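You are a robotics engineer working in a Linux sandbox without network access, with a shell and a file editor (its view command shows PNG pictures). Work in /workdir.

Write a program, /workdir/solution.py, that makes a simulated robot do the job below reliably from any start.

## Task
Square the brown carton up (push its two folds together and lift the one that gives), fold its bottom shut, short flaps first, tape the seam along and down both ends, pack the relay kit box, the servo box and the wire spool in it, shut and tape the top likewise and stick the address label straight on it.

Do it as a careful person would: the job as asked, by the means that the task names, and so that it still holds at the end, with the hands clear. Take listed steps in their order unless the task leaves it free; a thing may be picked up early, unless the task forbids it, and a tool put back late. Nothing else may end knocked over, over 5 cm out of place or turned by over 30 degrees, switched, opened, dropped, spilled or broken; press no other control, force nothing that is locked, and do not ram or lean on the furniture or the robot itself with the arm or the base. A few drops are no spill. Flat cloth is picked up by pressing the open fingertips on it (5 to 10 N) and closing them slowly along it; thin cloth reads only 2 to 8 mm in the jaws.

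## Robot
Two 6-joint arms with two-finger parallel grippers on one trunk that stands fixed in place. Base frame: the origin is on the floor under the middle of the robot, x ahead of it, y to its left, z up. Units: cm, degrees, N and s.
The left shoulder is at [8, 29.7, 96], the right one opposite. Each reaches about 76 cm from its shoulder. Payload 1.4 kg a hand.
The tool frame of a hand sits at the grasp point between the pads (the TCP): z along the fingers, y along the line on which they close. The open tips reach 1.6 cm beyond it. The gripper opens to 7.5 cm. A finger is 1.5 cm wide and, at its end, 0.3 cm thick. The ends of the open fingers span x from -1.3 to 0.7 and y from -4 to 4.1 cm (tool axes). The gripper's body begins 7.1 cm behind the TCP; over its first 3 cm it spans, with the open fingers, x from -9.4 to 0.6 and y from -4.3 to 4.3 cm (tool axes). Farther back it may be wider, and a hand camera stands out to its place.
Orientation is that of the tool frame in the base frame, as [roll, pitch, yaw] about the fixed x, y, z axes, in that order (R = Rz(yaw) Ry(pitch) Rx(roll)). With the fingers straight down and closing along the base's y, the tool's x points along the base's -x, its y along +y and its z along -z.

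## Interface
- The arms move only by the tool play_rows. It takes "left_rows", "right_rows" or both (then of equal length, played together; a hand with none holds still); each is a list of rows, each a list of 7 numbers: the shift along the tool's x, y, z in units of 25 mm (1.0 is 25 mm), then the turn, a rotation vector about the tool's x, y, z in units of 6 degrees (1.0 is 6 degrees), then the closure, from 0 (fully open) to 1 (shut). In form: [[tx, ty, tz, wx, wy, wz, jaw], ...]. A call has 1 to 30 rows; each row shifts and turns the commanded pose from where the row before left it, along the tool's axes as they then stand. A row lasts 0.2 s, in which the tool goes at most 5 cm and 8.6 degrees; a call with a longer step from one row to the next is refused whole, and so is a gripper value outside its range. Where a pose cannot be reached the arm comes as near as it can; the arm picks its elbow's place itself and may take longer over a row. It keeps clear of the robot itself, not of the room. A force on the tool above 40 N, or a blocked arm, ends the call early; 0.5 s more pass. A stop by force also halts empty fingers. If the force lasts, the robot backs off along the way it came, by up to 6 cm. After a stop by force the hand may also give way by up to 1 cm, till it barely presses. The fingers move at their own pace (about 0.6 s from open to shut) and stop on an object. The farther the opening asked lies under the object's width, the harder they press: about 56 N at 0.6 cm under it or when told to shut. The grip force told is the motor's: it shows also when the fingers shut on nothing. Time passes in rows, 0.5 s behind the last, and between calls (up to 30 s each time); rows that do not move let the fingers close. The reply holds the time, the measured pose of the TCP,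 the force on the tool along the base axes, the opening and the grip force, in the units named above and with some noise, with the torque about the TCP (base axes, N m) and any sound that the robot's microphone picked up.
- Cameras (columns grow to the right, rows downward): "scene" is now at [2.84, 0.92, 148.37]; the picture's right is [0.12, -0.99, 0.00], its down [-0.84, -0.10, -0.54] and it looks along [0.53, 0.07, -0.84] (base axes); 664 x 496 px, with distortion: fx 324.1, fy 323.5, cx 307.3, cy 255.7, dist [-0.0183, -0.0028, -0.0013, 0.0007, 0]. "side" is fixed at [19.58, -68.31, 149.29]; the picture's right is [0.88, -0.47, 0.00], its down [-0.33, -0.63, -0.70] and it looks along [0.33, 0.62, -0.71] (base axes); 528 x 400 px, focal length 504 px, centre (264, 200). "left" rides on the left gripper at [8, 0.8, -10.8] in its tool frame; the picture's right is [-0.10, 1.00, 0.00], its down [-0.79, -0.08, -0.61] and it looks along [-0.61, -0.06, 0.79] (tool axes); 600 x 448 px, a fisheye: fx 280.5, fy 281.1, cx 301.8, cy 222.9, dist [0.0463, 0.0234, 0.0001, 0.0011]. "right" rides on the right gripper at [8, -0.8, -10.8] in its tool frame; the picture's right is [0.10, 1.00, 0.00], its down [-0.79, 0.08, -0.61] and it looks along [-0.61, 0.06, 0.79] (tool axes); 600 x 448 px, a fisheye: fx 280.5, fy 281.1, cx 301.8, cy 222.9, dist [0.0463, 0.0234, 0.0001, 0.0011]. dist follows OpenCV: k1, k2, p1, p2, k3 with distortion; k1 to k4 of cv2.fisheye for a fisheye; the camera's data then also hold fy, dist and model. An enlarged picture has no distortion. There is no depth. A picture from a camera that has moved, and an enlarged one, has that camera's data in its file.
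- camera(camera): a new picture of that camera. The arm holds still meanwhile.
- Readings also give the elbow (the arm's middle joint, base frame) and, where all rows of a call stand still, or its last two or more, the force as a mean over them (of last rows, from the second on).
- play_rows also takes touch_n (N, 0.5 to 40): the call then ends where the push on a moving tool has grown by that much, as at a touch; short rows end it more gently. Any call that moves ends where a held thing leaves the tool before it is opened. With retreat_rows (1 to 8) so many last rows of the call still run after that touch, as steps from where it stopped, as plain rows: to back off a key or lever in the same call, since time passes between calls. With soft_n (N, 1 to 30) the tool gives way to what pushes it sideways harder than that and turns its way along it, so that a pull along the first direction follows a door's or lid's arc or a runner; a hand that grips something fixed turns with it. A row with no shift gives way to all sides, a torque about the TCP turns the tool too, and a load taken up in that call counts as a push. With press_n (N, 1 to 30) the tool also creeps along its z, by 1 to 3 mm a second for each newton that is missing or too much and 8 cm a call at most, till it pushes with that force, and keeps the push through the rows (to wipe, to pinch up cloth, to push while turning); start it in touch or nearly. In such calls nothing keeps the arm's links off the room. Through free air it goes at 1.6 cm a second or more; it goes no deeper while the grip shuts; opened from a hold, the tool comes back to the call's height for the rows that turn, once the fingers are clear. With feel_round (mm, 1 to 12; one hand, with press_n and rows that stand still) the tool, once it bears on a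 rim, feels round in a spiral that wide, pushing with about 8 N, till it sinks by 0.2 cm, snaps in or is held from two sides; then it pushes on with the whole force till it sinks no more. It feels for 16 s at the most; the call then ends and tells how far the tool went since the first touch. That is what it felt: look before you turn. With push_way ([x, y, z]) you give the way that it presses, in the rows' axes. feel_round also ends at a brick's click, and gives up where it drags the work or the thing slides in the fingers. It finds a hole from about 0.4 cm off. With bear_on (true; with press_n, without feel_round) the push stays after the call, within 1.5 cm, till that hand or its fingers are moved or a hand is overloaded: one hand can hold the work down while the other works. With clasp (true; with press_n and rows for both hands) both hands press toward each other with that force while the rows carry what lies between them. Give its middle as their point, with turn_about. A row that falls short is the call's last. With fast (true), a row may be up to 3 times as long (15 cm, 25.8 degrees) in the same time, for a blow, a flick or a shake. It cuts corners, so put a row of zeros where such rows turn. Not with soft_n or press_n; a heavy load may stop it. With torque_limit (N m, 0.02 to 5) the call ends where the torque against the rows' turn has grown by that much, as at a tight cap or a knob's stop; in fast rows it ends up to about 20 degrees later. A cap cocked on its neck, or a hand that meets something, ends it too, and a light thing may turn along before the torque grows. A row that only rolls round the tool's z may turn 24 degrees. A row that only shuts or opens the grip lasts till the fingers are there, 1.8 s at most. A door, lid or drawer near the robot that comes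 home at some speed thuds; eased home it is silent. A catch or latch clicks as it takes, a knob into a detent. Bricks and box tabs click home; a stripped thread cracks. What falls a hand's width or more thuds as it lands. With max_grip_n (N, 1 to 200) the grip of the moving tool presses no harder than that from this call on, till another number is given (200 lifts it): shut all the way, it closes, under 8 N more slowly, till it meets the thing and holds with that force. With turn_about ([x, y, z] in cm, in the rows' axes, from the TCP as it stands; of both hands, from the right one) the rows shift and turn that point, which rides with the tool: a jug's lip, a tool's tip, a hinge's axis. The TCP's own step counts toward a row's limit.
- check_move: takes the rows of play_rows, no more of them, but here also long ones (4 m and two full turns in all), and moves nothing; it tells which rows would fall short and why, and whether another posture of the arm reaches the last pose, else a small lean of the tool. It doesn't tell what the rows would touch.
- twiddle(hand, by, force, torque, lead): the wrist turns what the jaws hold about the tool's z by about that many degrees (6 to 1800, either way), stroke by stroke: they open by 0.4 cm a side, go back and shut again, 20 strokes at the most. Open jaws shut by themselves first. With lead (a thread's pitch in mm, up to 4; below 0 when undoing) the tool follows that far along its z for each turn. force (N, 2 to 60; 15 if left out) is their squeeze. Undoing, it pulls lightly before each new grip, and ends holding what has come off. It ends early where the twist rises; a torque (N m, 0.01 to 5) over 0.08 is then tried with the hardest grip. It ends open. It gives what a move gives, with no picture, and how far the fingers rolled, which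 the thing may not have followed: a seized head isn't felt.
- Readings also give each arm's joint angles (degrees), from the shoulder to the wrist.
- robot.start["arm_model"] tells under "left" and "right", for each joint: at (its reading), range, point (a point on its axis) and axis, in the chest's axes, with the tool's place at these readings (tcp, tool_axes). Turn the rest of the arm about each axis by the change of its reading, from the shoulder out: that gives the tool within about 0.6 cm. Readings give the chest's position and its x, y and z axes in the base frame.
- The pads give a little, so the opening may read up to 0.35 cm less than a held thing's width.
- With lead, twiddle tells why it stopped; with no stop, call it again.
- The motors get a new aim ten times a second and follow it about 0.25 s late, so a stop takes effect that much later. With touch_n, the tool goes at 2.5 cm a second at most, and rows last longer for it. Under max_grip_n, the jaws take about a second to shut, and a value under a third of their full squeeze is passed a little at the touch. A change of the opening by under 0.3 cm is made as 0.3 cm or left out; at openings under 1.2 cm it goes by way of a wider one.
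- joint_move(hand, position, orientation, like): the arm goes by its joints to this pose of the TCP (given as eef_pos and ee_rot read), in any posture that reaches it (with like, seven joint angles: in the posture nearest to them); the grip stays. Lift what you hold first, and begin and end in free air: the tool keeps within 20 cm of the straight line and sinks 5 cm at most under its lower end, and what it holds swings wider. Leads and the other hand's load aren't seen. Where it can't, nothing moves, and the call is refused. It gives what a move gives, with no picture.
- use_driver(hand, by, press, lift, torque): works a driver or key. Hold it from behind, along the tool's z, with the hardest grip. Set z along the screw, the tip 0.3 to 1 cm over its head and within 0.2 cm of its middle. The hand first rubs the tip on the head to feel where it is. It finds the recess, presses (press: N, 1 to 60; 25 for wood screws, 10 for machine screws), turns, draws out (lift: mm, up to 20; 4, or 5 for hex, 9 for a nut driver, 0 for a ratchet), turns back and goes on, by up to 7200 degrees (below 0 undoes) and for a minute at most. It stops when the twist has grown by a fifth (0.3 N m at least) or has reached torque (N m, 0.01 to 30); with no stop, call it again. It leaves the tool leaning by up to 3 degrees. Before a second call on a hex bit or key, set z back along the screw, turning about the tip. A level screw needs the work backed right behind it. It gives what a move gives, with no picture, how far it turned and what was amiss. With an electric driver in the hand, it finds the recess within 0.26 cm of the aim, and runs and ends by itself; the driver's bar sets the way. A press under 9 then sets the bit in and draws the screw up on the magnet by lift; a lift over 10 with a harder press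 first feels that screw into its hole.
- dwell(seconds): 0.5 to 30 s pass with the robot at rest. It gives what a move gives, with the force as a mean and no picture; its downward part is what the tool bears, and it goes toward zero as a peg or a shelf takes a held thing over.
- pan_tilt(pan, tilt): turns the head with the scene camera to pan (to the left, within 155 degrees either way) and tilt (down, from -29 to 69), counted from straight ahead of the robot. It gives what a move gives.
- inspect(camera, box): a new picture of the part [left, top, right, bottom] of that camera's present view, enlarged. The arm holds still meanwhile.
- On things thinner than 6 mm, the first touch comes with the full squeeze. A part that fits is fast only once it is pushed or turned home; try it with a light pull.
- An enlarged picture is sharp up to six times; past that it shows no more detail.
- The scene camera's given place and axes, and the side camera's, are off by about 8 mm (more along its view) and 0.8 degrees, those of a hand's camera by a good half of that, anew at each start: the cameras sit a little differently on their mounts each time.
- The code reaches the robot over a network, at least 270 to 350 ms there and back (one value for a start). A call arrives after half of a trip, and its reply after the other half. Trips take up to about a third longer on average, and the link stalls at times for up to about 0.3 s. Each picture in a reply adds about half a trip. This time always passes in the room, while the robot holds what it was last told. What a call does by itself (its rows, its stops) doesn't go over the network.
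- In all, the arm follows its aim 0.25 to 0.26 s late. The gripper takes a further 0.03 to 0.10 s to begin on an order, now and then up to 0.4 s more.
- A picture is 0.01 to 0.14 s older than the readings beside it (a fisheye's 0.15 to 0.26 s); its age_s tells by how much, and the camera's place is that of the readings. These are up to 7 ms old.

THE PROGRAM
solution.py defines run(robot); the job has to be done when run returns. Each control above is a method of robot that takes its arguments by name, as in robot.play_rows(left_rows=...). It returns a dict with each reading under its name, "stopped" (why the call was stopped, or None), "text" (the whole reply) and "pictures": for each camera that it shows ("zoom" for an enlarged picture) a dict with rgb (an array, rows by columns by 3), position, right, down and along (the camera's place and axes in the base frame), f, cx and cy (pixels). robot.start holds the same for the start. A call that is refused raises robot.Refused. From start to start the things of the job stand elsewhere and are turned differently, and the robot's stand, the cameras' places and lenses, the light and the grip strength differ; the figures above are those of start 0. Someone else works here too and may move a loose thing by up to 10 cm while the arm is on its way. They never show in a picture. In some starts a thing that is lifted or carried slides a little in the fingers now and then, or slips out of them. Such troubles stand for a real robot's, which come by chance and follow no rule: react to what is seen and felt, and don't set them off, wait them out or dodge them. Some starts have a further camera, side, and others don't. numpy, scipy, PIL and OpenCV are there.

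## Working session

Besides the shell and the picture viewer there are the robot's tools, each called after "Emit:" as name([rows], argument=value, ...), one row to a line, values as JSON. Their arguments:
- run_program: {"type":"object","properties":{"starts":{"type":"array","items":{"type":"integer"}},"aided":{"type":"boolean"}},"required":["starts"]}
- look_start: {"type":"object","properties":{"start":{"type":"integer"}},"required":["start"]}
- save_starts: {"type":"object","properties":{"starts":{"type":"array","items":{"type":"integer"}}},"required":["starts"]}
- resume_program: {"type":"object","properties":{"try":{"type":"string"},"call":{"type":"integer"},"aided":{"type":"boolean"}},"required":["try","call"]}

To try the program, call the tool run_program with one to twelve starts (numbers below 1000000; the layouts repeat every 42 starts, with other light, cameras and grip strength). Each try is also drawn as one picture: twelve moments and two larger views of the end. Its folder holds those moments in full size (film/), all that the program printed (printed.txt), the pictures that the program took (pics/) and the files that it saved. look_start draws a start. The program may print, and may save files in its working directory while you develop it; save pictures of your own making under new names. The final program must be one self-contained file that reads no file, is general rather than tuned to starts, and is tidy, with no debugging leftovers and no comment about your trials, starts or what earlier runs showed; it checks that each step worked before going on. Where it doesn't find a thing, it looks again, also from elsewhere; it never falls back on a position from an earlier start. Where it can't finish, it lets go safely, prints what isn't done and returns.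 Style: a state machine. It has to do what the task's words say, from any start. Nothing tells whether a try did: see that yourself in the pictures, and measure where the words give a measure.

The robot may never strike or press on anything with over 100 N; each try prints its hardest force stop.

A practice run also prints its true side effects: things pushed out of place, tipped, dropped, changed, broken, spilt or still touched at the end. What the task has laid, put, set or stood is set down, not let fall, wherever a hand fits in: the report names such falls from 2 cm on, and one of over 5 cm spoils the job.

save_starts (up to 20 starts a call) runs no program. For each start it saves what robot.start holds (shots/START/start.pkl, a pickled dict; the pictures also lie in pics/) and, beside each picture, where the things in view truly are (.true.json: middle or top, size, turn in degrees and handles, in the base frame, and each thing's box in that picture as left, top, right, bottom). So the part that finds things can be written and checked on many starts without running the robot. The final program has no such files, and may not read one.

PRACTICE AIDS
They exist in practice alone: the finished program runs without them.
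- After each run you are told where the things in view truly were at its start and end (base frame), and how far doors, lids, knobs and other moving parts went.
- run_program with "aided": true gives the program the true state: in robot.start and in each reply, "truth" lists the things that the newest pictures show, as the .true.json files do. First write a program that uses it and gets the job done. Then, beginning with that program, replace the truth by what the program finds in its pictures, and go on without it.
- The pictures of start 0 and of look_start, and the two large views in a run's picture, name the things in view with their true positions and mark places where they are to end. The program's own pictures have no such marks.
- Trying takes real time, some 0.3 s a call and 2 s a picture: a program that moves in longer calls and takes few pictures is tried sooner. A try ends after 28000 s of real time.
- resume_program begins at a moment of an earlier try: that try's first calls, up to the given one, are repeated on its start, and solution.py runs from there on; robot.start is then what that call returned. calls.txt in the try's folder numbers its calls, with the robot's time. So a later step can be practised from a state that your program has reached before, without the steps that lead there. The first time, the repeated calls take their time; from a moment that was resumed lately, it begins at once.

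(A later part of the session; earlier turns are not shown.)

```bash
cd /workdir && mkdir -p tools view && cat > tools/summ.py <<'E'
import json,glob,pickle,sys
for s in range(44):
    T={}
    for c in ['scene','left','right','side']:
        try: d=json.load(open(f'shots/{s}/pics/000_{c}.true.json'))
        except: continue
        for t in d['things']: T.setdefault(t['name'],t)
    st=pickle.load(open(f'shots/{s}/start.pkl','rb'))
    if s==0:
        for k,t in T.items(): print(k,{a:b for a,b in t.items() if a not in('name','box')})
    print(s,list(st['pictures']),st['chest position'],st['head pan, tilt'], st['left_eef_pos'],st['right_eef_pos'])
    for k,t in T.items():
        if 'flap' in k or 'wall' in k: continue
        print('    ',k,t.get('centre',t.get('top')),t.get('size'),t.get('yaw'),t.get('foot_top_z'))
E
python3 tools/summ.py | head -230
```

```text
brown carton {'centre': [43.0, -1.1, 74.2], 'size': [21.0, 10.1, 0.4], 'yaw': -68.0, 'tilt': 0, 'foot_top_z': [74.0, 74.3]}
relay kit box {'centre': [44.2, 27.8, 75.5], 'size': [8.2, 5.2, 3.0], 'yaw': -30.0, 'tilt': 0, 'foot_top_z': [74.0, 77.0]}
brown carton inside {'top': [38.8, -2.7, 81.8], 'size': [19.8, 13.8], 'yaw': -68.0}
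servo box {'centre': [62.7, 29.7, 75.7], 'size': [6.4, 4.6, 3.4], 'yaw': -36.0, 'tilt': 0, 'foot_top_z': [74.0, 77.4]}
wire spool {'centre': [33.9, 23.0, 75.6], 'size': [5.2, 5.2, 3.2], 'yaw': 68.0, 'tilt': 0, 'foot_top_z': [74.0, 77.2]}
address label {'centre': [56.9, 17.0, 81.5], 'size': [7.6, 11.4, 0.0], 'yaw': -90.0, 'tilt': 0, 'foot_top_z': [81.4, 81.6]}
brown carton left bottom flap {'centre': [33.9, -1.5, 74.8], 'handles': [[32.1, -4.8, 74.9]], 'moves': 'turns', 'axis': [0.38, -0.93, 0.03], 'pivot': [37.5, 0.0, 74.8], 'now': 0.0, 'shut_open': [90.0, 0.0]}
brown carton front bottom flap {'centre': [34.7, -4.4, 74.2], 'handles': [[30.7, -2.4, 74.2]], 'moves': 'turns', 'axis': [-0.38, 0.93, 0.0], 'pivot': [38.3, -3.0, 74.2], 'now': 0.0, 'shut_open': [90.0, 0.0]}
brown carton left wall {'centre': [41.8, 1.7, 74.8], 'moves': 'turns', 'axis': [-0.93, -0.38, 0.0], 'pivot': [44.6, -5.2, 74.9], 'now': 2.0, 'shut_open': [90.0, 0.0]}
brown carton back bottom flap {'centre': [40.4, -18.3, 75.1], 'handles': [[38.9, -22.6, 75.1]], 'moves': 'turns', 'axis': [0.38, -0.93, 0.0], 'pivot': [43.9, -16.9, 75.1], 'now': 0.0, 'shut_open': [90.0, 0.0]}
label feeder {'centre': [59.5, 16.9, 77.7], 'size': [12.0, 11.8, 7.5], 'yaw': -90.0, 'tilt': 0, 'foot_top_z': [74.0, 81.5]}
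brown carton right bottom flap {'centre': [41.8, -20.9, 74.4], 'handles': [[38.2, -19.8, 74.4]], 'moves': 'turns', 'axis': [-0.38, 0.93, -0.03], 'pivot': [45.4, -19.5, 74.4], 'now': -0.0, 'shut_open': [90.0, 0.0]}
brown carton left top flap {'centre': [49.7, 4.9, 74.8], 'handles': [[52.4, 6.0, 74.8]], 'moves': 'turns', 'axis': [-0.38, 0.93, -0.03], 'pivot': [46.2, 3.5, 74.8], 'now': 0.0, 'shut_open': [90.0, 0.0]}
brown carton back wall {'centre': [48.6, -15.0, 75.1], 'moves': 'turns', 'axis': [-0.93, -0.38, 0.0], 'pivot': [52.5, -24.7, 74.9], 'now': 178.0, 'shut_open': [90.0, 0.0]}
brown carton front top flap {'centre': [51.2, 2.3, 74.2], 'handles': [[53.9, 3.4, 74.2]], 'moves': 'turns', 'axis': [0.38, -0.93, 0.0], 'pivot': [47.6, 0.8, 74.2], 'now': 0.0, 'shut_open': [90.0, 0.0]}
brown carton right wall {'centre': [49.7, -17.8, 74.4], 'moves': 'turns', 'axis': [-0.93, -0.38, 0.0], 'pivot': [46.9, -10.8, 74.3], 'now': 2.0, 'shut_open': [90.0, 0.0]}
0 ['scene', 'right', 'left', 'side'] [0.0, 0.02, 95.99] [7.1, 57.5] [37.43, 23.65, 95.59] [26.89, -5.76, 95.55]
     brown carton [43.0, -1.1, 74.2] [21.0, 10.1, 0.4] -68.0 [74.0, 74.3]
     relay kit box [44.2, 27.8, 75.5] [8.2, 5.2, 3.0] -30.0 [74.0, 77.0]
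     brown carton inside [38.8, -2.7, 81.8] [19.8, 13.8] -68.0 None
     servo box [62.7, 29.7, 75.7] [6.4, 4.6, 3.4] -36.0 [74.0, 77.4]
     wire spool [33.9, 23.0, 75.6] [5.2, 5.2, 3.2] 68.0 [74.0, 77.2]
     address label [56.9, 17.0, 81.5] [7.6, 11.4, 0.0] -90.0 [81.4, 81.6]
     label feeder [59.5, 16.9, 77.7] [12.0, 11.8, 7.5] -90.0 [74.0, 81.5]
1 ['scene', 'right', 'left', 'side'] [-0.01, -0.0, 96.0] [1.4, 58.3] [35.36, 17.62, 95.62] [25.86, -8.69, 99.79]
     relay kit box [48.1, 17.3, 75.5] [8.2, 5.2, 3.0] -75.0 [74.0, 77.0]
     brown carton inside [49.4, -6.6, 81.8] [19.8, 13.8] -108.0 None
     servo box [38.6, 17.2, 75.7] [6.4, 4.6, 3.4] 132.0 [74.0, 77.4]
     wire spool [33.8, 4.4, 75.6] [5.2, 5.2, 3.2] 9.0 [74.0, 77.2]
     address label [60.1, 17.9, 81.5] [7.6, 11.4, 0.0] -90.0 [81.4, 81.6]
     label feeder [62.7, 17.9, 77.7] [12.0, 11.8, 7.5] -90.0 [74.0, 81.5]
2 ['scene', 'right', 'left', 'side'] [0.0, 0.0, 96.0] [4.5, 54.0] [29.57, 15.96, 99.5] [25.44, -9.78, 102.17]
     relay kit box [45.8, 27.1, 75.5] [8.2, 5.2, 3.0] 157.0 [74.0, 77.0]
     brown carton inside [48.2, -7.6, 81.8] [19.8, 13.8] -94.0 None
     servo box [40.5, 9.1, 75.7] [6.4, 4.6, 3.4] -84.0 [74.0, 77.4]
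     wire spool [53.3, 16.7, 75.6] [5.2, 5.2, 3.2] 79.0 [74.0, 77.2]
     address label [70.3, 13.2, 81.5] [7.6, 11.4, 0.0] -68.0 [81.4, 81.6]
3 ['scene', 'right', 'left', 'side'] [-0.0, 0.0, 96.0] [31.2, 59.6] [30.79, 24.78, 95.53] [27.0, -5.29, 95.56]
     brown carton [45.5, 3.5, 74.2] [21.0, 10.1, 0.4] -97.0 [74.0, 74.3]
     relay kit box [53.6, 25.4, 75.5] [8.2, 5.2, 3.0] -114.0 [74.0, 77.0]
     brown carton inside [41.0, 4.0, 81.8] [19.8, 13.8] -97.0 None
     servo box [43.3, 26.2, 75.7] [6.4, 4.6, 3.4] 38.0 [74.0, 77.4]
     wire spool [65.6, 20.5, 75.6] [5.2, 5.2, 3.2] 3.0 [74.0, 77.2]
     address label [64.7, 8.6, 81.5] [7.6, 11.4, 0.0] -79.0 [81.4, 81.6]
4 ['scene', 'right', 'left', 'side'] [0.01, -0.0, 95.99] [15.0, 59.5] [30.5, 25.15, 95.54] [27.34, -2.5, 98.58]
     brown carton [35.7, -1.9, 74.2] [21.0, 10.1, 0.4] -77.0 [74.0, 74.3]
     relay kit box [44.3, 20.9, 75.5] [8.2, 5.2, 3.0] 175.0 [74.0, 77.0]
     brown carton inside [31.3, -2.9, 81.8] [19.8, 13.8] -77.0 None
     servo box [42.4, 31.6, 75.7] [6.4, 4.6, 3.4] -139.0 [74.0, 77.4]
     wire spool [29.9, 36.4, 75.6] [5.2, 5.2, 3.2] 130.0 [74.0, 77.2]
     address label [55.3, 20.9, 81.5] [7.6, 11.4, 0.0] -96.0 [81.4, 81.6]
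5 ['scene', 'right', 'left', 'side'] [0.01, -0.0, 96.01] [-19.9, 49.9] [31.62, 11.19, 98.75] [31.11, -12.11, 100.6]
     brown carton [46.3, -11.7, 74.2] [21.0, 10.1, 0.4] -82.0 [74.0, 74.3]
     relay kit box [52.6, 6.3, 75.5] [8.2, 5.2, 3.0] -44.0 [74.0, 77.0]
     brown carton inside [41.9, -12.3, 81.8] [19.8, 13.8] -82.0 None
     servo box [38.4, 14.6, 75.7] [6.4, 4.6, 3.4] 168.0 [74.0, 77.4]
     wire spool [55.4, 21.5, 75.6] [5.2, 5.2, 3.2] 42.0 [74.0, 77.2]
     address label [65.9, 10.1, 81.5] [7.6, 11.4, 0.0] -86.0 [81.4, 81.6]
6 ['scene', 'right', 'left', 'side'] [-0.01, 0.01, 96.0] [8.9, 60.4] [30.97, 12.64, 95.59] [32.08, -9.84, 95.57]
     brown carton [39.8, -11.9, 74.2] [21.0, 10.1, 0.4] -85.0 [74.0, 74.3]
     relay kit box [35.6, 9.4, 75.5] [8.2, 5.2, 3.0] -119.0 [74.0, 77.0]
     brown carton inside [35.4, -12.2, 81.8] [19.8, 13.8] -85.0 None
     servo box [33.6, 20.0, 75.7] [6.4, 4.6, 3.4] -40.0 [74.0, 77.4]
     wire spool [49.1, 29.8, 75.6] [5.2, 5.2, 3.2] 53.0 [74.0, 77.2]
     address label [51.0, 12.8, 81.5] [7.6, 11.4, 0.0] -74.0 [81.4, 81.6]
     label feeder [53.5, 13.5, 77.7] [12.0, 11.8, 7.5] -74.0 [74.0, 81.5]
     red tape gun [44.3, -43.6, 76.9] [30.7, 12.5, 5.8] -8.0 [74.0, 79.8]
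7 ['scene', 'right', 'left', 'side'] [0.01, 0.0, 96.01] [3.5, 58.2] [31.12, 12.28, 95.58] [30.84, -12.85, 98.57]
     relay kit box [53.0, 24.8, 75.5] [8.2, 5.2, 3.0] -142.0 [74.0, 77.0]
     brown carton inside [52.7, -8.6, 81.8] [19.8, 13.8] 173.0 None
     servo box [39.2, 9.6, 75.7] [6.4, 4.6, 3.4] -47.0 [74.0, 77.4]
     wire spool [29.7, 13.5, 75.6] [5.2, 5.2, 3.2] 159.0 [74.0, 77.2]
     address label [55.5, 12.5, 81.5] [7.6, 11.4, 0.0] -90.0 [81.4, 81.6]
     label feeder [58.1, 12.5, 77.7] [12.0, 11.8, 7.5] -90.0 [74.0, 81.5]
8 ['scene', 'right', 'left', 'side'] [0.0, -0.01, 96.0] [-1.8, 55.2] [29.36, 16.36, 102.24] [25.68, -9.13, 101.54]
     relay kit box [46.5, 14.0, 75.5] [8.2, 5.2, 3.0] 72.0 [74.0, 77.0]
     brown carton inside [46.5, -6.1, 81.8] [19.8, 13.8] -105.0 None
     servo box [53.6, 24.2, 75.7] [6.4, 4.6, 3.4] -90.0 [74.0, 77.4]
     wire spool [38.3, 12.6, 75.6] [5.2, 5.2, 3.2] 82.0 [74.0, 77.2]
     address label [68.0, 14.7, 81.5] [7.6, 11.4, 0.0] -96.0 [81.4, 81.6]
9 ['scene', 'right', 'left', 'side'] [0.02, -0.0, 96.01] [43.4, 58.7] [26.89, 29.03, 100.0] [27.35, 1.41, 95.64]
     relay kit box [7.1, 47.0, 75.5] [8.2, 5.2, 3.0] -60.0 [74.0, 77.0]
     brown carton inside [44.4, 29.7, 81.8] [19.8, 13.8] -53.0 None
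     servo box [21.8, 30.8, 75.7] [6.4, 4.6, 3.4] 42.0 [74.0, 77.4]
     wire spool [21.8, 45.7, 75.6] [5.2, 5.2, 3.2] 102.0 [74.0, 77.2]
     address label [35.1, 53.1, 81.5] [7.6, 11.4, 0.0] -54.0 [81.4, 81.6]
     label feeder [37.2, 54.7, 77.7] [12.0, 11.8, 7.5] -54.0 [74.0, 81.5]
10 ['scene', 'right', 'left', 'side'] [-0.0, -0.01, 96.0] [19.1, 60.8] [33.07, 21.98, 99.95] [26.33, -6.44, 98.97]
     brown carton [37.9, -4.9, 74.2] [21.0, 10.1, 0.4] -85.0 [74.0, 74.3]
     relay kit box [44.9, 36.7, 75.5] [8.2, 5.2, 3.0] 142.0 [74.0, 77.0]
     brown carton inside [33.5, -5.2, 81.8] [19.8, 13.8] -85.0 None
     servo box [36.4, 17.6, 75.7] [6.4, 4.6, 3.4] 147.0 [74.0, 77.4]
     wire spool [47.2, 18.3, 75.6] [5.2, 5.2, 3.2] 147.0 [74.0, 77.2]
     address label [56.6, 14.5, 81.5] [7.6, 11.4, 0.0] -99.0 [81.4, 81.6]
     label feeder [59.2, 14.1, 77.7] [12.0, 11.8, 7.5] -99.0 [74.0, 81.5]
11 ['scene', 'right', 'left', 'side'] [-0.0, -0.0, 95.98] [4.4, 59.6] [34.74, 19.18, 95.54] [32.17, -9.08, 95.6]
     brown carton [44.5, -8.5, 74.2] [21.0, 10.1, 0.4] -90.0 [74.0, 74.3]
     relay kit box [50.6, 24.2, 75.5] [8.2, 5.2, 3.0] -28.0 [74.0, 77.0]
     brown carton inside [40.0, -8.5, 81.8] [19.8, 13.8] -90.0 None
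     servo box [30.6, 17.1, 75.7] [6.4, 4.6, 3.4] 8.0 [74.0, 77.4]
     wire spool [39.3, 26.0, 75.6] [5.2, 5.2, 3.2] 77.0 [74.0, 77.2]
     address label [55.5, 12.5, 81.5] [7.6, 11.4, 0.0] -90.0 [81.4, 81.6]
     label feeder [58.1, 12.5, 77.7] [12.0, 11.8, 7.5] -90.0 [74.0, 81.5]
12 ['scene', 'right', 'left', 'side'] [0.01, 0.01, 96.01] [6.1, 55.7] [28.88, 17.14, 101.27] [32.29, -8.97, 95.6]
     brown carton [43.9, -11.0, 74.2] [21.0, 10.1, 0.4] -100.0 [74.0, 74.3]
     relay kit box [42.3, 8.5, 75.5] [8.2, 5.2, 3.0] 26.0 [74.0, 77.0]
     brown carton inside [39.5, -10.3, 81.8] [19.8, 13.8] -100.0 None
     servo box [52.2, 24.3, 75.7] [6.4, 4.6, 3.4] 37.0 [74.0, 77.4]
     wire spool [41.9, 27.2, 75.6] [5.2, 5.2, 3.2] -21.0 [74.0, 77.2]
     address label [64.6, 12.4, 81.5] [7.6, 11.4, 0.0] -99.0 [81.4, 81.6]
13 ['scene', 'right', 'left', 'side'] [-0.01, 0.01, 96.0] [5.4, 61.4] [25.83, 9.59, 101.74] [30.76, -13.11, 95.58]
     brown carton [39.5, -8.5, 74.2] [21.0, 10.1, 0.4] -90.0 [74.0, 74.3]
     relay kit box [41.1, 7.5, 75.5] [8.2, 5.2, 3.0] 4.0 [74.0, 77.0]
     brown carton inside [35.0, -8.5, 81.8] [19.8, 13.8] -90.0 None
     servo box [33.0, 30.2, 75.7] [6.4, 4.6, 3.4] -107.0 [74.0, 77.4]
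     wire spool [28.6, 5.9, 75.6] [5.2, 5.2, 3.2] 111.0 [74.0, 77.2]
     address label [50.5, 12.5, 81.5] [7.6, 11.4, 0.0] -90.0 [81.4, 81.6]
14 ['scene', 'right', 'left', 'side'] [-0.0, 0.02, 96.01] [5.5, 47.3] [30.18, 14.25, 102.26] [31.66, -10.57, 95.6]
     relay kit box [40.4, 9.3, 75.5] [8.2, 5.2, 3.0] -31.0 [74.0, 77.0]
     brown carton inside [47.4, -6.2, 81.8] [19.8, 13.8] -116.0 None
     servo box [48.3, 25.5, 75.7] [6.4, 4.6, 3.4] -162.0 [74.0, 77.4]
     wire spool [35.9, 28.9, 75.6] [5.2, 5.2, 3.2] 80.0 [74.0, 77.2]
     address label [62.9, 21.9, 81.5] [7.6, 11.4, 0.0] -115.0 [81.4, 81.6]
15 ['scene', 'right', 'left', 'side'] [-0.01, -0.01, 96.0] [17.6, 60.3] [36.0, 23.88, 95.54] [27.09, -4.48, 95.6]
     brown carton [41.9, -6.5, 74.2] [21.0, 10.1, 0.4] -83.0 [74.0, 74.3]
     relay kit box [50.0, 29.3, 75.5] [8.2, 5.2, 3.0] 60.0 [74.0, 77.0]
     brown carton inside [37.4, -7.0, 81.8] [19.8, 13.8] -83.0 None
     servo box [37.2, 36.9, 75.7] [6.4, 4.6, 3.4] 160.0 [74.0, 77.4]
     wire spool [26.5, 24.0, 75.6] [5.2, 5.2, 3.2] 99.0 [74.0, 77.2]
     address label [40.9, 15.6, 81.5] [7.6, 11.4, 0.0] -81.0 [81.4, 81.6]
     label feeder [43.5, 16.0, 77.7] [12.0, 11.8, 7.5] -81.0 [74.0, 81.5]
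16 ['scene', 'right', 'left', 'side'] [-0.01, -0.01, 95.98] [6.6, 57.6] [33.35, 21.35, 95.54] [26.93, -5.55, 95.56]
     brown carton [41.7, -5.6, 74.2] [21.0, 10.1, 0.4] -81.0 [74.0, 74.3]
     relay kit box [42.9, 15.4, 75.5] [8.2, 5.2, 3.0] 63.0 [74.0, 77.0]
     brown carton inside [37.3, -6.3, 81.8] [19.8, 13.8] -81.0 None
     servo box [54.7, 30.7, 75.7] [6.4, 4.6, 3.4] -83.0 [74.0, 77.4]
     wire spool [41.7, 31.1, 75.6] [5.2, 5.2, 3.2] 75.0 [74.0, 77.2]
     address label [56.2, 15.6, 81.5] [7.6, 11.4, 0.0] -80.0 [81.4, 81.6]
     label feeder [58.7, 16.1, 77.7] [12.0, 11.8, 7.5] -80.0 [74.0, 81.5]
17 ['scene', 'right', 'left', 'side'] [0.01, 0.02, 96.01] [12.4, 57.3] [33.05, 22.08, 99.96] [26.51, -6.44, 100.01]
     brown carton [39.5, -1.7, 74.2] [21.0, 10.1, 0.4] -83.0 [74.0, 74.3]
     relay kit box [47.3, 17.8, 75.5] [8.2, 5.2, 3.0] 46.0 [74.0, 77.0]
     brown carton inside [35.0, -2.2, 81.8] [19.8, 13.8] -83.0 None
     servo box [37.9, 36.8, 75.7] [6.4, 4.6, 3.4] -101.0 [74.0, 77.4]
     wire spool [54.3, 30.2, 75.6] [5.2, 5.2, 3.2] 31.0 [74.0, 77.2]
     address label [58.7, 15.9, 81.5] [7.6, 11.4, 0.0] -98.0 [81.4, 81.6]
18 ['scene', 'right', 'left', 'side'] [0.01, -0.01, 96.0] [7.1, 61.7] [36.94, 21.37, 95.58] [26.87, -5.22, 97.9]
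     brown carton [31.5, -7.1, 74.2] [21.0, 10.1, 0.4] -93.0 [74.0, 74.3]
     relay kit box [36.6, 11.5, 75.5] [8.2, 5.2, 3.0] -83.0 [74.0, 77.0]
     brown carton inside [27.0, -6.8, 81.8] [19.8, 13.8] -93.0 None
     servo box [26.7, 13.5, 75.7] [6.4, 4.6, 3.4] 53.0 [74.0, 77.4]
     wire spool [48.7, 29.1, 75.6] [5.2, 5.2, 3.2] -144.0 [74.0, 77.2]
     address label [50.6, 14.6, 81.5] [7.6, 11.4, 0.0] -91.0 [81.4, 81.6]
     label feeder [53.2, 14.6, 77.7] [12.0, 11.8, 7.5] -91.0 [74.0, 81.5]
19 ['scene', 'right', 'left', 'side'] [-0.01, 0.0, 96.0] [6.0, 58.7] [28.43, 17.84, 101.96] [27.28, -2.42, 95.6]
     brown carton [39.6, -1.4, 74.2] [21.0, 10.1, 0.4] -85.0 [74.0, 74.3]
     relay kit box [45.0, 22.9, 75.5] [8.2, 5.2, 3.0] 159.0 [74.0, 77.0]
     brown carton inside [35.1, -1.8, 81.8] [19.8, 13.8] -85.0 None
     servo box [31.2, 15.1, 75.7] [6.4, 4.6, 3.4] 42.0 [74.0, 77.4]
     wire spool [35.6, 25.1, 75.6] [5.2, 5.2, 3.2] 98.0 [74.0, 77.2]
     address label [59.2, 21.2, 81.5] [7.6, 11.4, 0.0] -114.0 [81.4, 81.6]
     label feeder [61.6, 20.1, 77.7] [12.0, 11.8, 7.5] -114.0 [74.0, 81.5]
     red tape gun [49.0, -37.7, 76.9] [30.7, 12.5, 5.8] 26.0 [74.0, 79.8]
20 ['scene', 'right', 'left', 'side'] [-0.01, 0.01, 95.99] [7.3, 65.1] [33.76, 20.85, 95.55] [32.2, -9.41, 95.56]
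     brown carton [34.6, -6.0, 74.2] [21.0, 10.1, 0.4] -74.0 [74.0, 74.3]
     relay kit box [27.1, 20.3, 75.5] [8.2, 5.2, 3.0] -44.0 [74.0, 77.0]
     brown carton inside [30.3, -7.3, 81.8] [19.8, 13.8] -74.0 None
     servo box [30.9, 10.4, 75.7] [6.4, 4.6, 3.4] 23.0 [74.0, 77.4]
     wire spool [21.3, 8.2, 75.6] [5.2, 5.2, 3.2] -27.0 [74.0, 77.2]
     address label [43.4, 16.2, 81.5] [7.6, 11.4, 0.0] -85.0 [81.4, 81.6]
     label feeder [46.0, 16.4, 77.7] [12.0, 11.8, 7.5] -85.0 [74.0, 81.5]
21 ['scene', 'right', 'left', 'side'] [0.0, 0.0, 96.02] [-20.7, 57.9] [26.99, 4.09, 95.62] [32.17, -30.41, 99.13]
     relay kit box [47.8, -8.3, 75.5] [8.2, 5.2, 3.0] -79.0 [74.0, 77.0]
     brown carton inside [32.0, -17.7, 81.8] [19.8, 13.8] -132.0 None
     servo box [64.2, -5.1, 75.7] [6.4, 4.6, 3.4] 149.0 [74.0, 77.4]
     wire spool [56.4, 0.8, 75.6] [5.2, 5.2, 3.2] -105.0 [74.0, 77.2]
     address label [60.2, -23.6, 81.5] [7.6, 11.4, 0.0] -125.0 [81.4, 81.6]
     label feeder [62.3, -25.1, 77.7] [12.0, 11.8, 7.5] -125.0 [74.0, 81.5]
     red tape gun [12.0, -59.2, 76.9] [30.7, 12.5, 5.8] -33.0 [74.0, 79.8]
     leaflet [47.5, -68.1, 87.3] [42.0, 19.3, 26.5] -138.0 [74.0, 100.5]
22 ['scene', 'right', 'left', 'side'] [0.02, -0.0, 96.0] [3.7, 62.4] [29.72, 26.32, 101.04] [27.2, -3.79, 95.57]
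     brown carton [41.1, -3.0, 74.2] [21.0, 10.1, 0.4] -82.0 [74.0, 74.3]
     relay kit box [35.2, 17.3, 75.5] [8.2, 5.2, 3.0] 98.0 [74.0, 77.0]
     brown carton inside [36.7, -3.6, 81.8] [19.8, 13.8] -82.0 None
     servo box [27.3, 16.8, 75.7] [6.4, 4.6, 3.4] -101.0 [74.0, 77.4]
     wire spool [40.2, 29.6, 75.6] [5.2, 5.2, 3.2] 48.0 [74.0, 77.2]
     address label [52.6, 20.4, 81.5] [7.6, 11.4, 0.0] -93.0 [81.4, 81.6]
23 ['scene', 'right', 'left', 'side'] [-0.0, -0.01, 96.01] [6.1, 61.6] [34.28, 20.08, 95.55] [31.37, -13.24, 101.82]
     brown carton [39.5, -8.5, 74.2] [21.0, 10.1, 0.4] -90.0 [74.0, 74.3]
     relay kit box [41.6, 21.1, 75.5] [8.2, 5.2, 3.0] -92.0 [74.0, 77.0]
     brown carton inside [35.0, -8.5, 81.8] [19.8, 13.8] -90.0 None
     servo box [25.5, 7.0, 75.7] [6.4, 4.6, 3.4] 37.0 [74.0, 77.4]
     wire spool [27.4, 26.7, 75.6] [5.2, 5.2, 3.2] 25.0 [74.0, 77.2]
     address label [50.5, 12.5, 81.5] [7.6, 11.4, 0.0] -90.0 [81.4, 81.6]
     label feeder [53.1, 12.5, 77.7] [12.0, 11.8, 7.5] -90.0 [74.0, 81.5]
24 ['scene', 'right', 'left', 'side'] [-0.0, -0.0, 96.01] [-6.3, 59.2] [29.96, 15.28, 100.32] [29.92, -14.82, 101.03]
     brown carton [46.8, -8.3, 74.2] [21.0, 10.1, 0.4] -90.0 [74.0, 74.3]
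     relay kit box [55.4, 9.2, 75.5] [8.2, 5.2, 3.0] -66.0 [74.0, 77.0]
     brown carton inside [42.3, -8.3, 81.8] [19.8, 13.8] -90.0 None
     servo box [41.0, 9.3, 75.7] [6.4, 4.6, 3.4] -10.0 [74.0, 77.4]
     wire spool [37.3, 18.3, 75.6] [5.2, 5.2, 3.2] 134.0 [74.0, 77.2]
     address label [66.5, 7.9, 81.5] [7.6, 11.4, 0.0] -65.0 [81.4, 81.6]
     red tape gun [54.0, -40.7, 76.9] [30.7, 12.5, 5.8] -2.0 [74.0, 79.8]
25 ['scene', 'right', 'left', 'side'] [0.01, 0.01, 95.98] [11.3, 56.8] [33.48, 20.53, 95.61] [32.1, -9.14, 95.6]
     brown carton [49.5, -3.5, 74.2] [21.0, 10.1, 0.4] -90.0 [74.0, 74.3]
     relay kit box [51.0, 13.0, 75.5] [8.2, 5.2, 3.0] -76.0 [74.0, 77.0]
     brown carton inside [45.0, -3.5, 81.8] [19.8, 13.8] -90.0 None
     servo box [35.4, 14.6, 75.7] [6.4, 4.6, 3.4] -153.0 [74.0, 77.4]
     wire spool [40.2, 26.9, 75.6] [5.2, 5.2, 3.2] 135.0 [74.0, 77.2]
     address label [60.5, 17.5, 81.5] [7.6, 11.4, 0.0] -90.0 [81.4, 81.6]
26 ['scene', 'right', 'left', 'side'] [0.01, -0.01, 96.01] [-1.4, 57.8] [34.71, 19.22, 95.55] [26.4, -7.4, 98.7]
     relay kit box [46.6, 16.2, 75.5] [8.2, 5.2, 3.0] -15.0 [74.0, 77.0]
     brown carton inside [49.3, -5.8, 81.8] [19.8, 13.8] -131.0 None
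     servo box [34.2, 1.1, 75.7] [6.4, 4.6, 3.4] -91.0 [74.0, 77.4]
     wire spool [36.7, 9.1, 75.6] [5.2, 5.2, 3.2] 179.0 [74.0, 77.2]
     address label [64.6, 14.1, 81.5] [7.6, 11.4, 0.0] -73.0 [81.4, 81.6]
     label feeder [67.1, 14.9, 77.7] [12.0, 11.8, 7.5] -73.0 [74.0, 81.5]
27 ['scene', 'right', 'left', 'side'] [-0.01, -0.0, 96.01] [36.4, 54.8] [29.7, 44.76, 95.56] [27.16, 3.36, 95.61]
     brown carton [47.9, 23.5, 74.2] [21.0, 10.1, 0.4] -26.0 [74.0, 74.3]
     relay kit box [18.9, 44.7, 75.5] [8.2, 5.2, 3.0] -36.0 [74.0, 77.0]
     brown carton inside [45.9, 19.5, 81.8] [19.8, 13.8] -26.0 None
     servo box [25.6, 34.9, 75.7] [6.4, 4.6, 3.4] 122.0 [74.0, 77.4]
     wire spool [32.7, 47.5, 75.6] [5.2, 5.2, 3.2] 126.0 [74.0, 77.2]
     address label [42.4, 52.9, 81.5] [7.6, 11.4, 0.0] -72.0 [81.4, 81.6]
     label feeder [44.9, 53.7, 77.7] [12.0, 11.8, 7.5] -72.0 [74.0, 81.5]
28 ['scene', 'right', 'left', 'side'] [0.01, 0.0, 96.01] [12.9, 61.7] [34.84, 19.06, 95.56] [32.5, -8.08, 95.62]
     brown carton [34.4, -4.5, 74.2] [21.0, 10.1, 0.4] -69.0 [74.0, 74.3]
     relay kit box [34.5, 34.5, 75.5] [8.2, 5.2, 3.0] 58.0 [74.0, 77.0]
     brown carton inside [30.2, -6.0, 81.8] [19.8, 13.8] -69.0 None
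     servo box [24.9, 19.8, 75.7] [6.4, 4.6, 3.4] 87.0 [74.0, 77.4]Exception ignored on flushing sys.stdout:
BrokenPipeError: [Errno 32] Broken pipe
```

```bash
cd /workdir && cat > tools/mont.py <<'E'
import sys,cv2,numpy as np
out=sys.argv[1]; cols=int(sys.argv[2]); sc=float(sys.argv[3]); fs=sys.argv[4:]
ims=[cv2.imread(f) for f in fs]
h=max(i.shape[0] for i in ims); w=max(i.shape[1] for i in ims)
h=int(h*sc); w=int(w*sc)
rows=(len(ims)+cols-1)//cols
M=np.zeros((rows*h,cols*w,3),np.uint8)
for k,(i,f) in enumerate(zip(ims,fs)):
    s=min(h/i.shape[0],w/i.shape[1])
    i=cv2.resize(i,None,fx=s,fy=s,interpolation=cv2.INTER_AREA if s<1 else cv2.INTER_CUBIC)[:h,:w].copy()
    cv2.putText(i,'/'.join(f.split('/')[-3:]).replace('/pics','').replace('.png','')[-34:],(3,14),0,0.45,(0,255,255),1)
    M[k//cols*h:k//cols*h+i.shape[0],k%cols*w:k%cols*w+i.shape[1]]=i
cv2.imwrite(out,M)
E
python3 tools/mont.py view/m.png 3 0.9 shots/{1,2,3,4,5,6,7,8,9}/pics/000_scene.png
```

```text
(no output)
```

View /workdir/view/m.png

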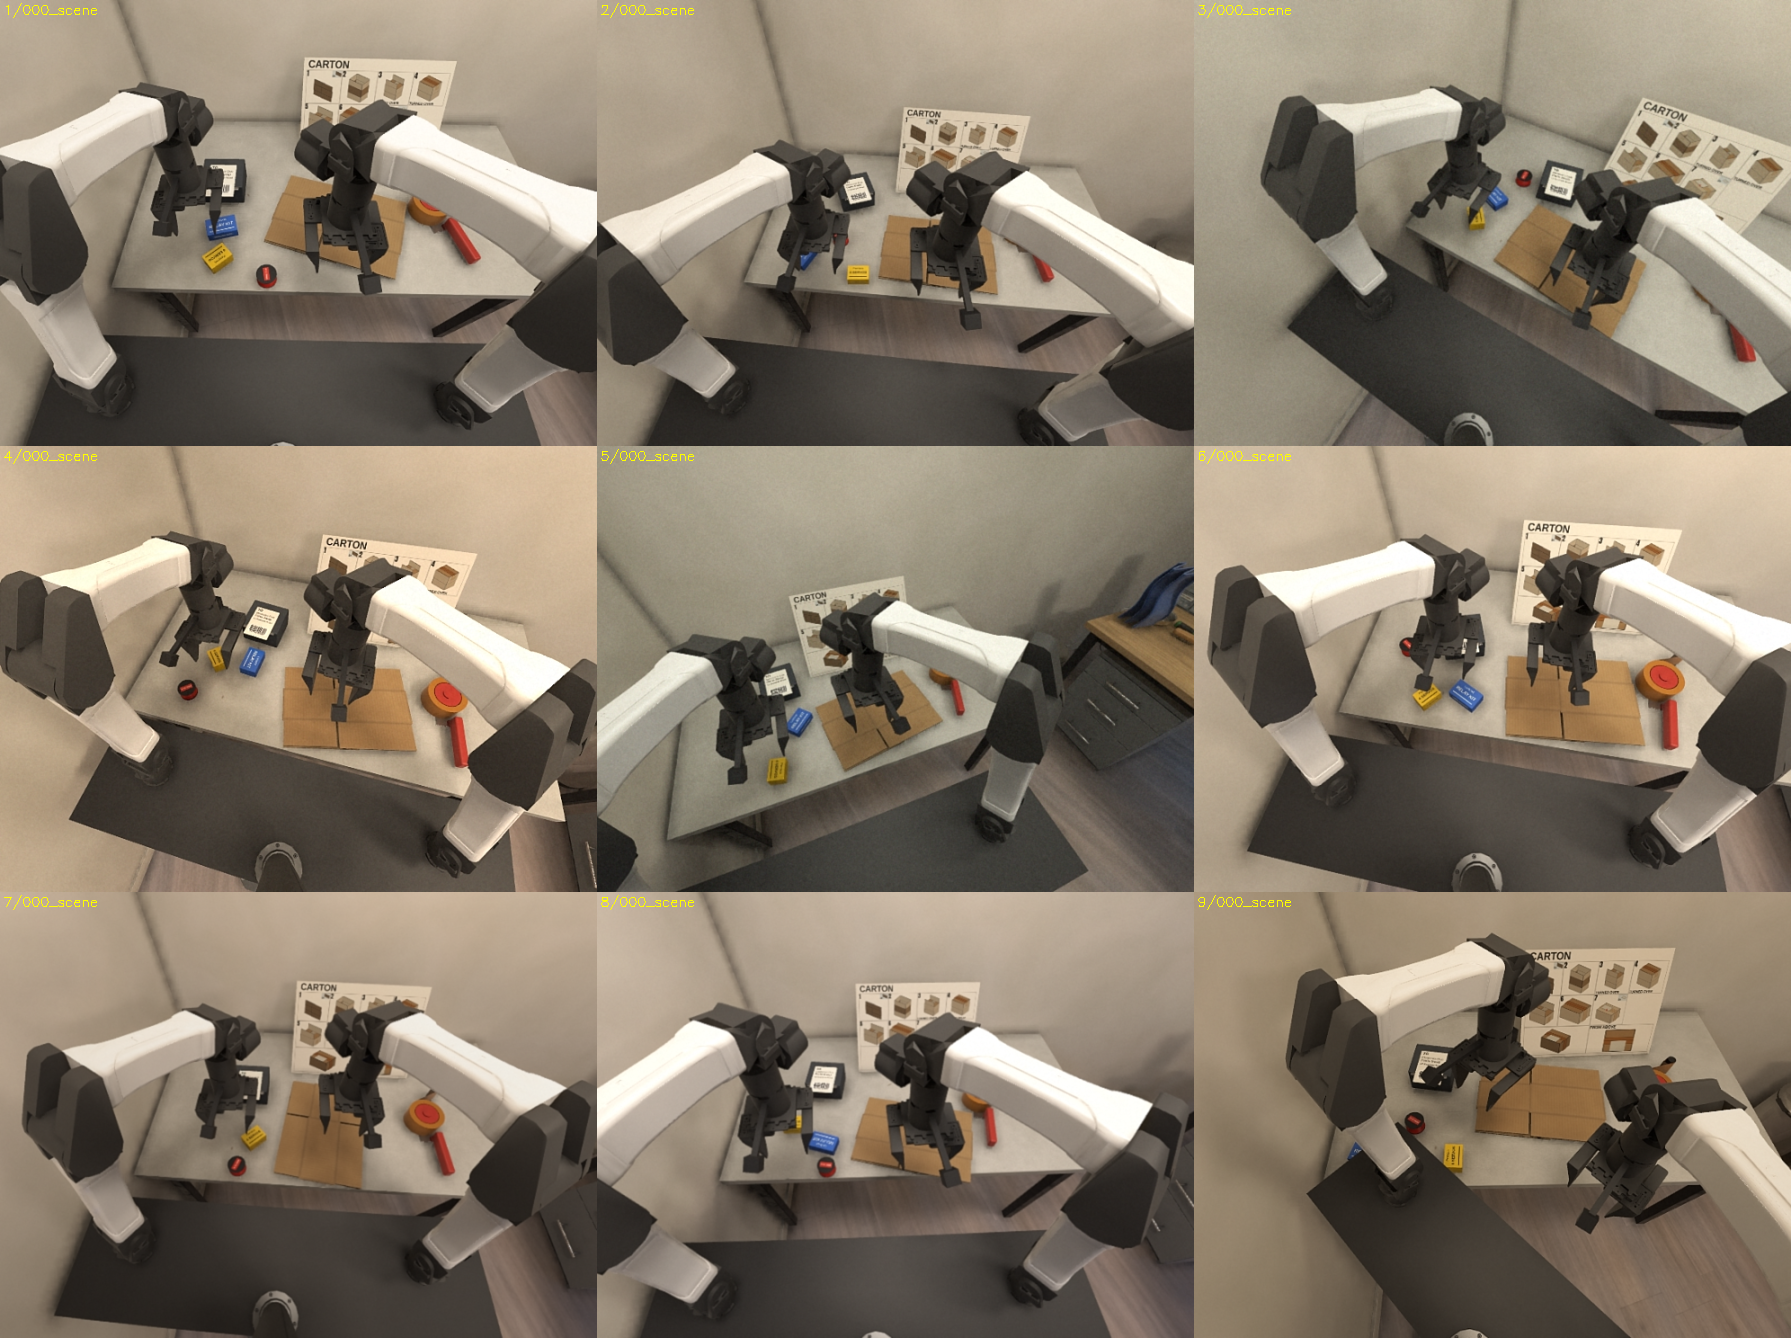

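```bash
cd /workdir && cat > tools/summ.py <<'E'
import json,glob,pickle,sys,numpy as np
for s in range(44):
    T={}
    for c in ['scene','left','right','side']:
        try: d=json.load(open(f'shots/{s}/pics/000_{c}.true.json'))
        except: continue
        for t in d['things']: T.setdefault(t['name'],t)
    def f(n):
        t=T.get(n)
        if not t: return '       -      '
        p=t.get('centre',t.get('top')); return '%3.0f,%3.0f,%4.0f  '%(p[0],p[1],t['yaw'])
    ins=T['brown carton inside']
    lw=T.get('brown carton left wall'); 
    print('%2d'%s,'in',f('brown carton inside'),'c',f('brown carton'),'lab',f('address label'),'gun',f('red tape gun'),'lf',f('leaflet'), 'lw', lw and (lw['centre'],lw['axis'][:2]))
E
python3 tools/summ.py
```

```text
 0 in  39, -3, -68   c  43, -1, -68   lab  57, 17, -90   gun        -       lf        -       lw ([41.8, 1.7, 74.8], [-0.93, -0.38])
 1 in  49, -7,-108   c        -       lab  60, 18, -90   gun        -       lf        -       lw ([54.5, -5.1, 74.8], [-0.95, 0.3])
 2 in  48, -8, -94   c        -       lab  70, 13, -68   gun        -       lf        -       lw ([52.9, -4.9, 74.8], [-1.0, 0.07])
 3 in  41,  4, -97   c  46,  4, -97   lab  65,  9, -79   gun        -       lf        -       lw ([45.8, 6.5, 74.8], [-0.99, 0.11])
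 4 in  31, -3, -77   c  36, -2, -77   lab  55, 21, -96   gun        -       lf        -       lw ([35.0, 1.0, 74.8], [-0.98, -0.22])
 5 in  42,-12, -82   c  46,-12, -82   lab  66, 10, -86   gun        -       lf        -       lw ([45.9, -8.7, 74.8], [-0.99, -0.14])
 6 in  35,-12, -85   c  40,-12, -85   lab  51, 13, -74   gun  44,-44,  -8   lf        -       lw ([39.6, -8.9, 74.8], [-1.0, -0.08])
 7 in  53, -9, 173   c        -       lab  56, 12, -90   gun        -       lf        -       lw ([55.1, -13.4, 74.8], [0.13, 0.99])
 8 in  46, -6,-105   c        -       lab  68, 15, -96   gun        -       lf        -       lw ([51.6, -4.4, 74.8], [-0.97, 0.25])
 9 in  44, 30, -53   c        -       lab  35, 53, -54   gun        -       lf        -       lw ([46.1, 34.8, 74.8], [-0.79, -0.61])
10 in  34, -5, -85   c  38, -5, -85   lab  57, 14, -99   gun        -       lf        -       lw ([37.7, -1.9, 74.8], [-1.0, -0.09])
11 in  40, -8, -90   c  44, -8, -90   lab  56, 12, -90   gun        -       lf        -       lw ([44.5, -5.5, 74.8], [-1.0, 0.0])
12 in  40,-10,-100   c  44,-11,-100   lab  65, 12, -99   gun        -       lf        -       lw ([44.4, -8.1, 74.8], [-0.99, 0.17])
13 in  35, -8, -90   c  40, -8, -90   lab  50, 12, -90   gun        -       lf        -       lw ([39.5, -5.5, 74.8], [-1.0, 0.0])
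14 in  47, -6,-116   c        -       lab  63, 22,-115   gun        -       lf        -       lw ([52.7, -5.5, 74.8], [-0.9, 0.44])
15 in  37, -7, -83   c  42, -6, -83   lab  41, 16, -81   gun        -       lf        -       lw ([41.5, -3.5, 74.8], [-0.99, -0.12])
16 in  37, -6, -81   c  42, -6, -81   lab  56, 16, -80   gun        -       lf        -       lw ([41.3, -2.6, 74.8], [-0.99, -0.16])
17 in  35, -2, -83   c  40, -2, -83   lab  59, 16, -98   gun        -       lf        -       lw ([39.1, 1.3, 74.8], [-0.99, -0.12])
18 in  27, -7, -93   c  32, -7, -93   lab  51, 15, -91   gun        -       lf        -       lw ([31.6, -4.1, 74.8], [-1.0, 0.05])
19 in  35, -2, -85   c  40, -1, -85   lab  59, 21,-114   gun  49,-38,  26   lf        -       lw ([39.3, 1.6, 74.8], [-1.0, -0.09])
20 in  30, -7, -74   c  35, -6, -74   lab  43, 16, -85   gun        -       lf        -       lw ([33.7, -3.1, 74.8], [-0.96, -0.28])
21 in  32,-18,-132   c        -       lab  60,-24,-125   gun  12,-59, -33   lf  48,-68,-138   lw ([37.3, -18.4, 74.8], [-0.75, 0.66])
22 in  37, -4, -82   c  41, -3, -82   lab  53, 20, -93   gun        -       lf        -       lw ([40.7, 0.0, 74.8], [-0.99, -0.13])
23 in  35, -8, -90   c  40, -8, -90   lab  50, 12, -90   gun        -       lf        -       lw ([39.5, -5.5, 74.8], [-1.0, 0.0])
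24 in  42, -8, -90   c  47, -8, -90   lab  66,  8, -65   gun  54,-41,  -2   lf        -       lw ([46.7, -5.2, 74.8], [-1.0, 0.0])
25 in  45, -4, -90   c  50, -4, -90   lab  60, 18, -90   gun        -       lf        -       lw ([49.5, -0.5, 74.8], [-1.0, 0.0])
26 in  49, -6,-131   c        -       lab  65, 14, -73   gun        -       lf        -       lw ([54.7, -6.4, 74.8], [-0.76, 0.65])
27 in  46, 20, -26   c  48, 24, -26   lab  42, 53, -72   gun        -       lf        -       lw ([45.2, 24.8, 74.8], [-0.44, -0.9])
28 in  30, -6, -69   c  34, -4, -69   lab  41, 20, -87   gun        -       lf        -       lw ([33.4, -1.7, 74.8], [-0.94, -0.35])
29 in  41,-10,-112   c        -       lab  57, 16,-100   gun        -       lf        -       lw ([46.0, -8.5, 74.8], [-0.92, 0.38])
30 in  44, -8, -97   c  49, -9, -97   lab  56, 12, -90   gun        -       lf        -       lw ([49.2, -5.9, 74.8], [-0.99, 0.13])
31 in  46, -8, -75   c  50, -7, -75   lab  66, 16, -86   gun        -       lf        -       lw ([49.0, -4.2, 74.8], [-0.97, -0.26])
32 in  36, -3, -82   c  40, -2, -82   lab  63, 26, -73   gun        -       lf        -       lw ([40.1, 0.7, 74.8], [-0.99, -0.14])
33 in  43, -9,-102   c  48,-10,-102   lab  60, 12,-102   gun        -       lf        -       lw ([48.4, -6.9, 74.8], [-0.98, 0.2])
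34 in  48, -8,-111   c        -       lab  60, 12, -90   gun        -       lf        -       lw ([53.0, -6.2, 74.8], [-0.94, 0.35])
35 in  34, -9, -89   c  39, -9, -89   lab  60, 15,-125   gun        -       lf        -       lw ([38.5, -6.0, 74.8], [-1.0, -0.01])
36 in  46,-10, -95   c        -       lab  67, 13,-129   gun        -       lf        -       lw ([50.2, -7.8, 74.8], [-1.0, 0.09])
37 in  48,-13, -88   c        -       lab  67, 10, -84   gun        -       lf        -       lw ([52.0, -9.9, 74.8], [-1.0, -0.03])
38 in  41, -7, -88   c        -       lab  52, 17, -71   gun        -       lf        -       lw ([45.6, -4.1, 74.8], [-1.0, -0.04])
39 in  40, -8, -90   c  44, -8, -90   lab  56, 12, -90   gun        -       lf        -       lw ([44.5, -5.5, 74.8], [-1.0, 0.0])
40 in  34,  3, -97   c  39,  2, -97   lab  45, 29,-101   gun        -       lf        -       lw ([39.1, 5.3, 74.8], [-0.99, 0.13])
41 in  36, -9,-103   c        -       lab  60, 14,-119   gun        -       lf        -       lw ([41.0, -7.3, 74.8], [-0.98, 0.22])
42 in  39, -3, -68   c  43, -1, -68   lab  57, 17, -90   gun        -       lf        -       lw ([41.8, 1.7, 74.8], [-0.93, -0.38])
43 in  49, -7,-108   c        -       lab  60, 18, -90   gun  53,-43,  15   lf        -       lw ([54.5, -5.1, 74.8], [-0.95, 0.3])
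```

```bash
cd /workdir && cat > solution.py <<'E'
import numpy as np, pickle
from scipy.spatial.transform import Rotation as Rot
def run(robot):
    r=robot.joint_move(hand='right',position=[25,-45,110],orientation=[180,0,180])
    print(r['text'])
    r=robot.joint_move(hand='left',position=[25,45,110],orientation=[180,0,180])
    print(r.keys())
    r=robot.pan_tilt(pan=-8,tilt=50)
    r=robot.camera(camera='scene')
    print(r['text'])
    for t in r.get('truth',[]): print(t)
    for b in ([250,80,450,230],[230,100,340,182],[320,100,430,182],[230,160,340,242],[320,160,430,242],[380,200,530,350],[130,200,280,312]):
        r=robot.inspect(camera='scene',box=b)
    print(r['text'], {k:v for k,v in r['pictures']['zoom'].items() if k!='rgb'}, r['pictures']['zoom']['rgb'].shape)
    print([m for m in dir(robot) if not m.startswith('_')])
E
```

```text
(no output)
```

Emit:
run_program(starts=[11], aided=true)

```text
start 11: the program crashed; ended at 1 s after 1 calls; force stops 0; side effects: none; picture: runs/004_start11/film.png
truly, at the start (base frame, cm): brown carton middle [44.5, -8.5, 74.2], turned -90.0 degrees; relay kit box middle [50.6, 24.2, 75.5], turned -28.0 degrees; brown carton inside top [40.0, -8.5, 81.8], turned -90.0 degrees; servo box middle [30.6, 17.1, 75.7], turned 8.0 degrees; wire spool middle [39.3, 26.0, 75.6], turned 77.0 degrees; address label middle [55.5, 12.5, 81.5], turned -90.0 degrees; brown carton left bottom flap middle [36.0, -5.5, 74.8], turned to 0.0 degrees (shut 90.0, open 0.0); brown carton front bottom flap middle [35.6, -8.5, 74.2], turned to 0.0 degrees (shut 90.0, open 0.0); brown carton left wall middle [44.5, -5.5, 74.8], turned to 2.0 degrees (shut 90.0, open 0.0); brown carton back bottom flap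 middle [35.6, -23.5, 75.1], turned to 0.0 degrees (shut 90.0, open 0.0); brown carton right bottom flap middle [36.0, -26.5, 74.4], turned to -0.0 degrees (shut 90.0, open 0.0); brown carton back wall middle [44.5, -23.5, 75.1], turned to 178.0 degrees (shut 90.0, open 0.0); brown carton left top flap middle [53.0, -5.5, 74.8], turned to 0.0 degrees (shut 90.0, open 0.0); brown carton right wall middle [44.5, -26.5, 74.4], turned to 2.0 degrees (shut 90.0, open 0.0); brown carton front top flap middle [53.4, -8.5, 74.2], turned to 0.0 degrees (shut 90.0, open 0.0); label feeder middle [58.1, 12.5, 77.7], turned -90.0 degrees
truly, at the end (base frame, cm): brown carton middle [44.5, -8.5, 74.2], turned -90.0 degrees; relay kit box middle [50.6, 24.2, 75.5], turned -28.0 degrees; brown carton inside top [40.0, -8.5, 81.8], turned -90.0 degrees; servo box middle [30.6, 17.1, 75.7], turned 8.0 degrees; wire spool middle [39.3, 26.0, 75.6], turned 77.0 degrees; address label middle [55.5, 12.5, 81.5], turned -90.0 degrees; brown carton left bottom flap middle [36.0, -5.5, 74.8], turned to 0.0 degrees (shut 90.0, open 0.0); brown carton front bottom flap middle [35.6, -8.5, 74.2], turned to 0.0 degrees (shut 90.0, open 0.0); brown carton left wall middle [44.5, -5.5, 74.8], turned to 2.0 degrees (shut 90.0, open 0.0); brown carton back bottom flap middle [35.6, -23.5, 75.1], turned to 0.0 degrees (shut 90.0, open 0.0); brown carton right bottom flap middle [36.0, -26.5, 74.4], turned to -0.0 degrees (shut 90.0, open 0.0); brown carton back wall middle [44.5, -23.5, 75.1], turned to 178.0 degrees (shut 90.0, open 0.0); brown carton left top flap middle [53.0, -5.5, 74.8], turned to 0.0 degrees (shut 90.0, open 0.0); brown carton right wall middle [44.5, -26.5, 74.4], turned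 to 2.0 degrees (shut 90.0, open 0.0); brown carton front top flap middle [53.4, -8.5, 74.2], turned to 0.0 degrees (shut 90.0, open 0.0); label feeder middle [58.1, 12.5, 77.7], turned -90.0 degrees
truly, parts that move: brown carton left bottom flap turns from 90 (shut) to 0 (open) degrees: 0 at the start, 0 to 0 on the way, 0 at the end; brown carton front bottom flap turns from 90 (shut) to 0 (open) degrees: 0 at the start, 0 to 0 on the way, 0 at the end; brown carton left wall turns from 90 (shut) to 0 (open) degrees: 2 at the start, 2 to 2 on the way, 2 at the end; brown carton back bottom flap turns from 90 (shut) to 0 (open) degrees: 0 at the start, 0 to 0 on the way, 0 at the end; brown carton right bottom flap turns from 90 (shut) to 0 (open) degrees: -0 at the start, -0 to -0 on the way, -0 at the end; brown carton back wall turns from 90 (shut) to 0 (open) degrees: 178 at the start, 178 to 178 on the way, 178 at the end; brown carton left top flap turns from 90 (shut) to 0 (open) degrees: 0 at the start, 0 to 0 on the way, 0 at the end; brown carton right wall turns from 90 (shut) to 0 (open) degrees: 2 at the start, 2 to 2 on the way, 2 at the end
Traceback (most recent call last):
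  File "solution.py", line 4, in run
    r=robot.joint_move(hand='right',position=[25,-45,110],orientation=[180,0,180])
Refused: it found no way there; nothing moved
```

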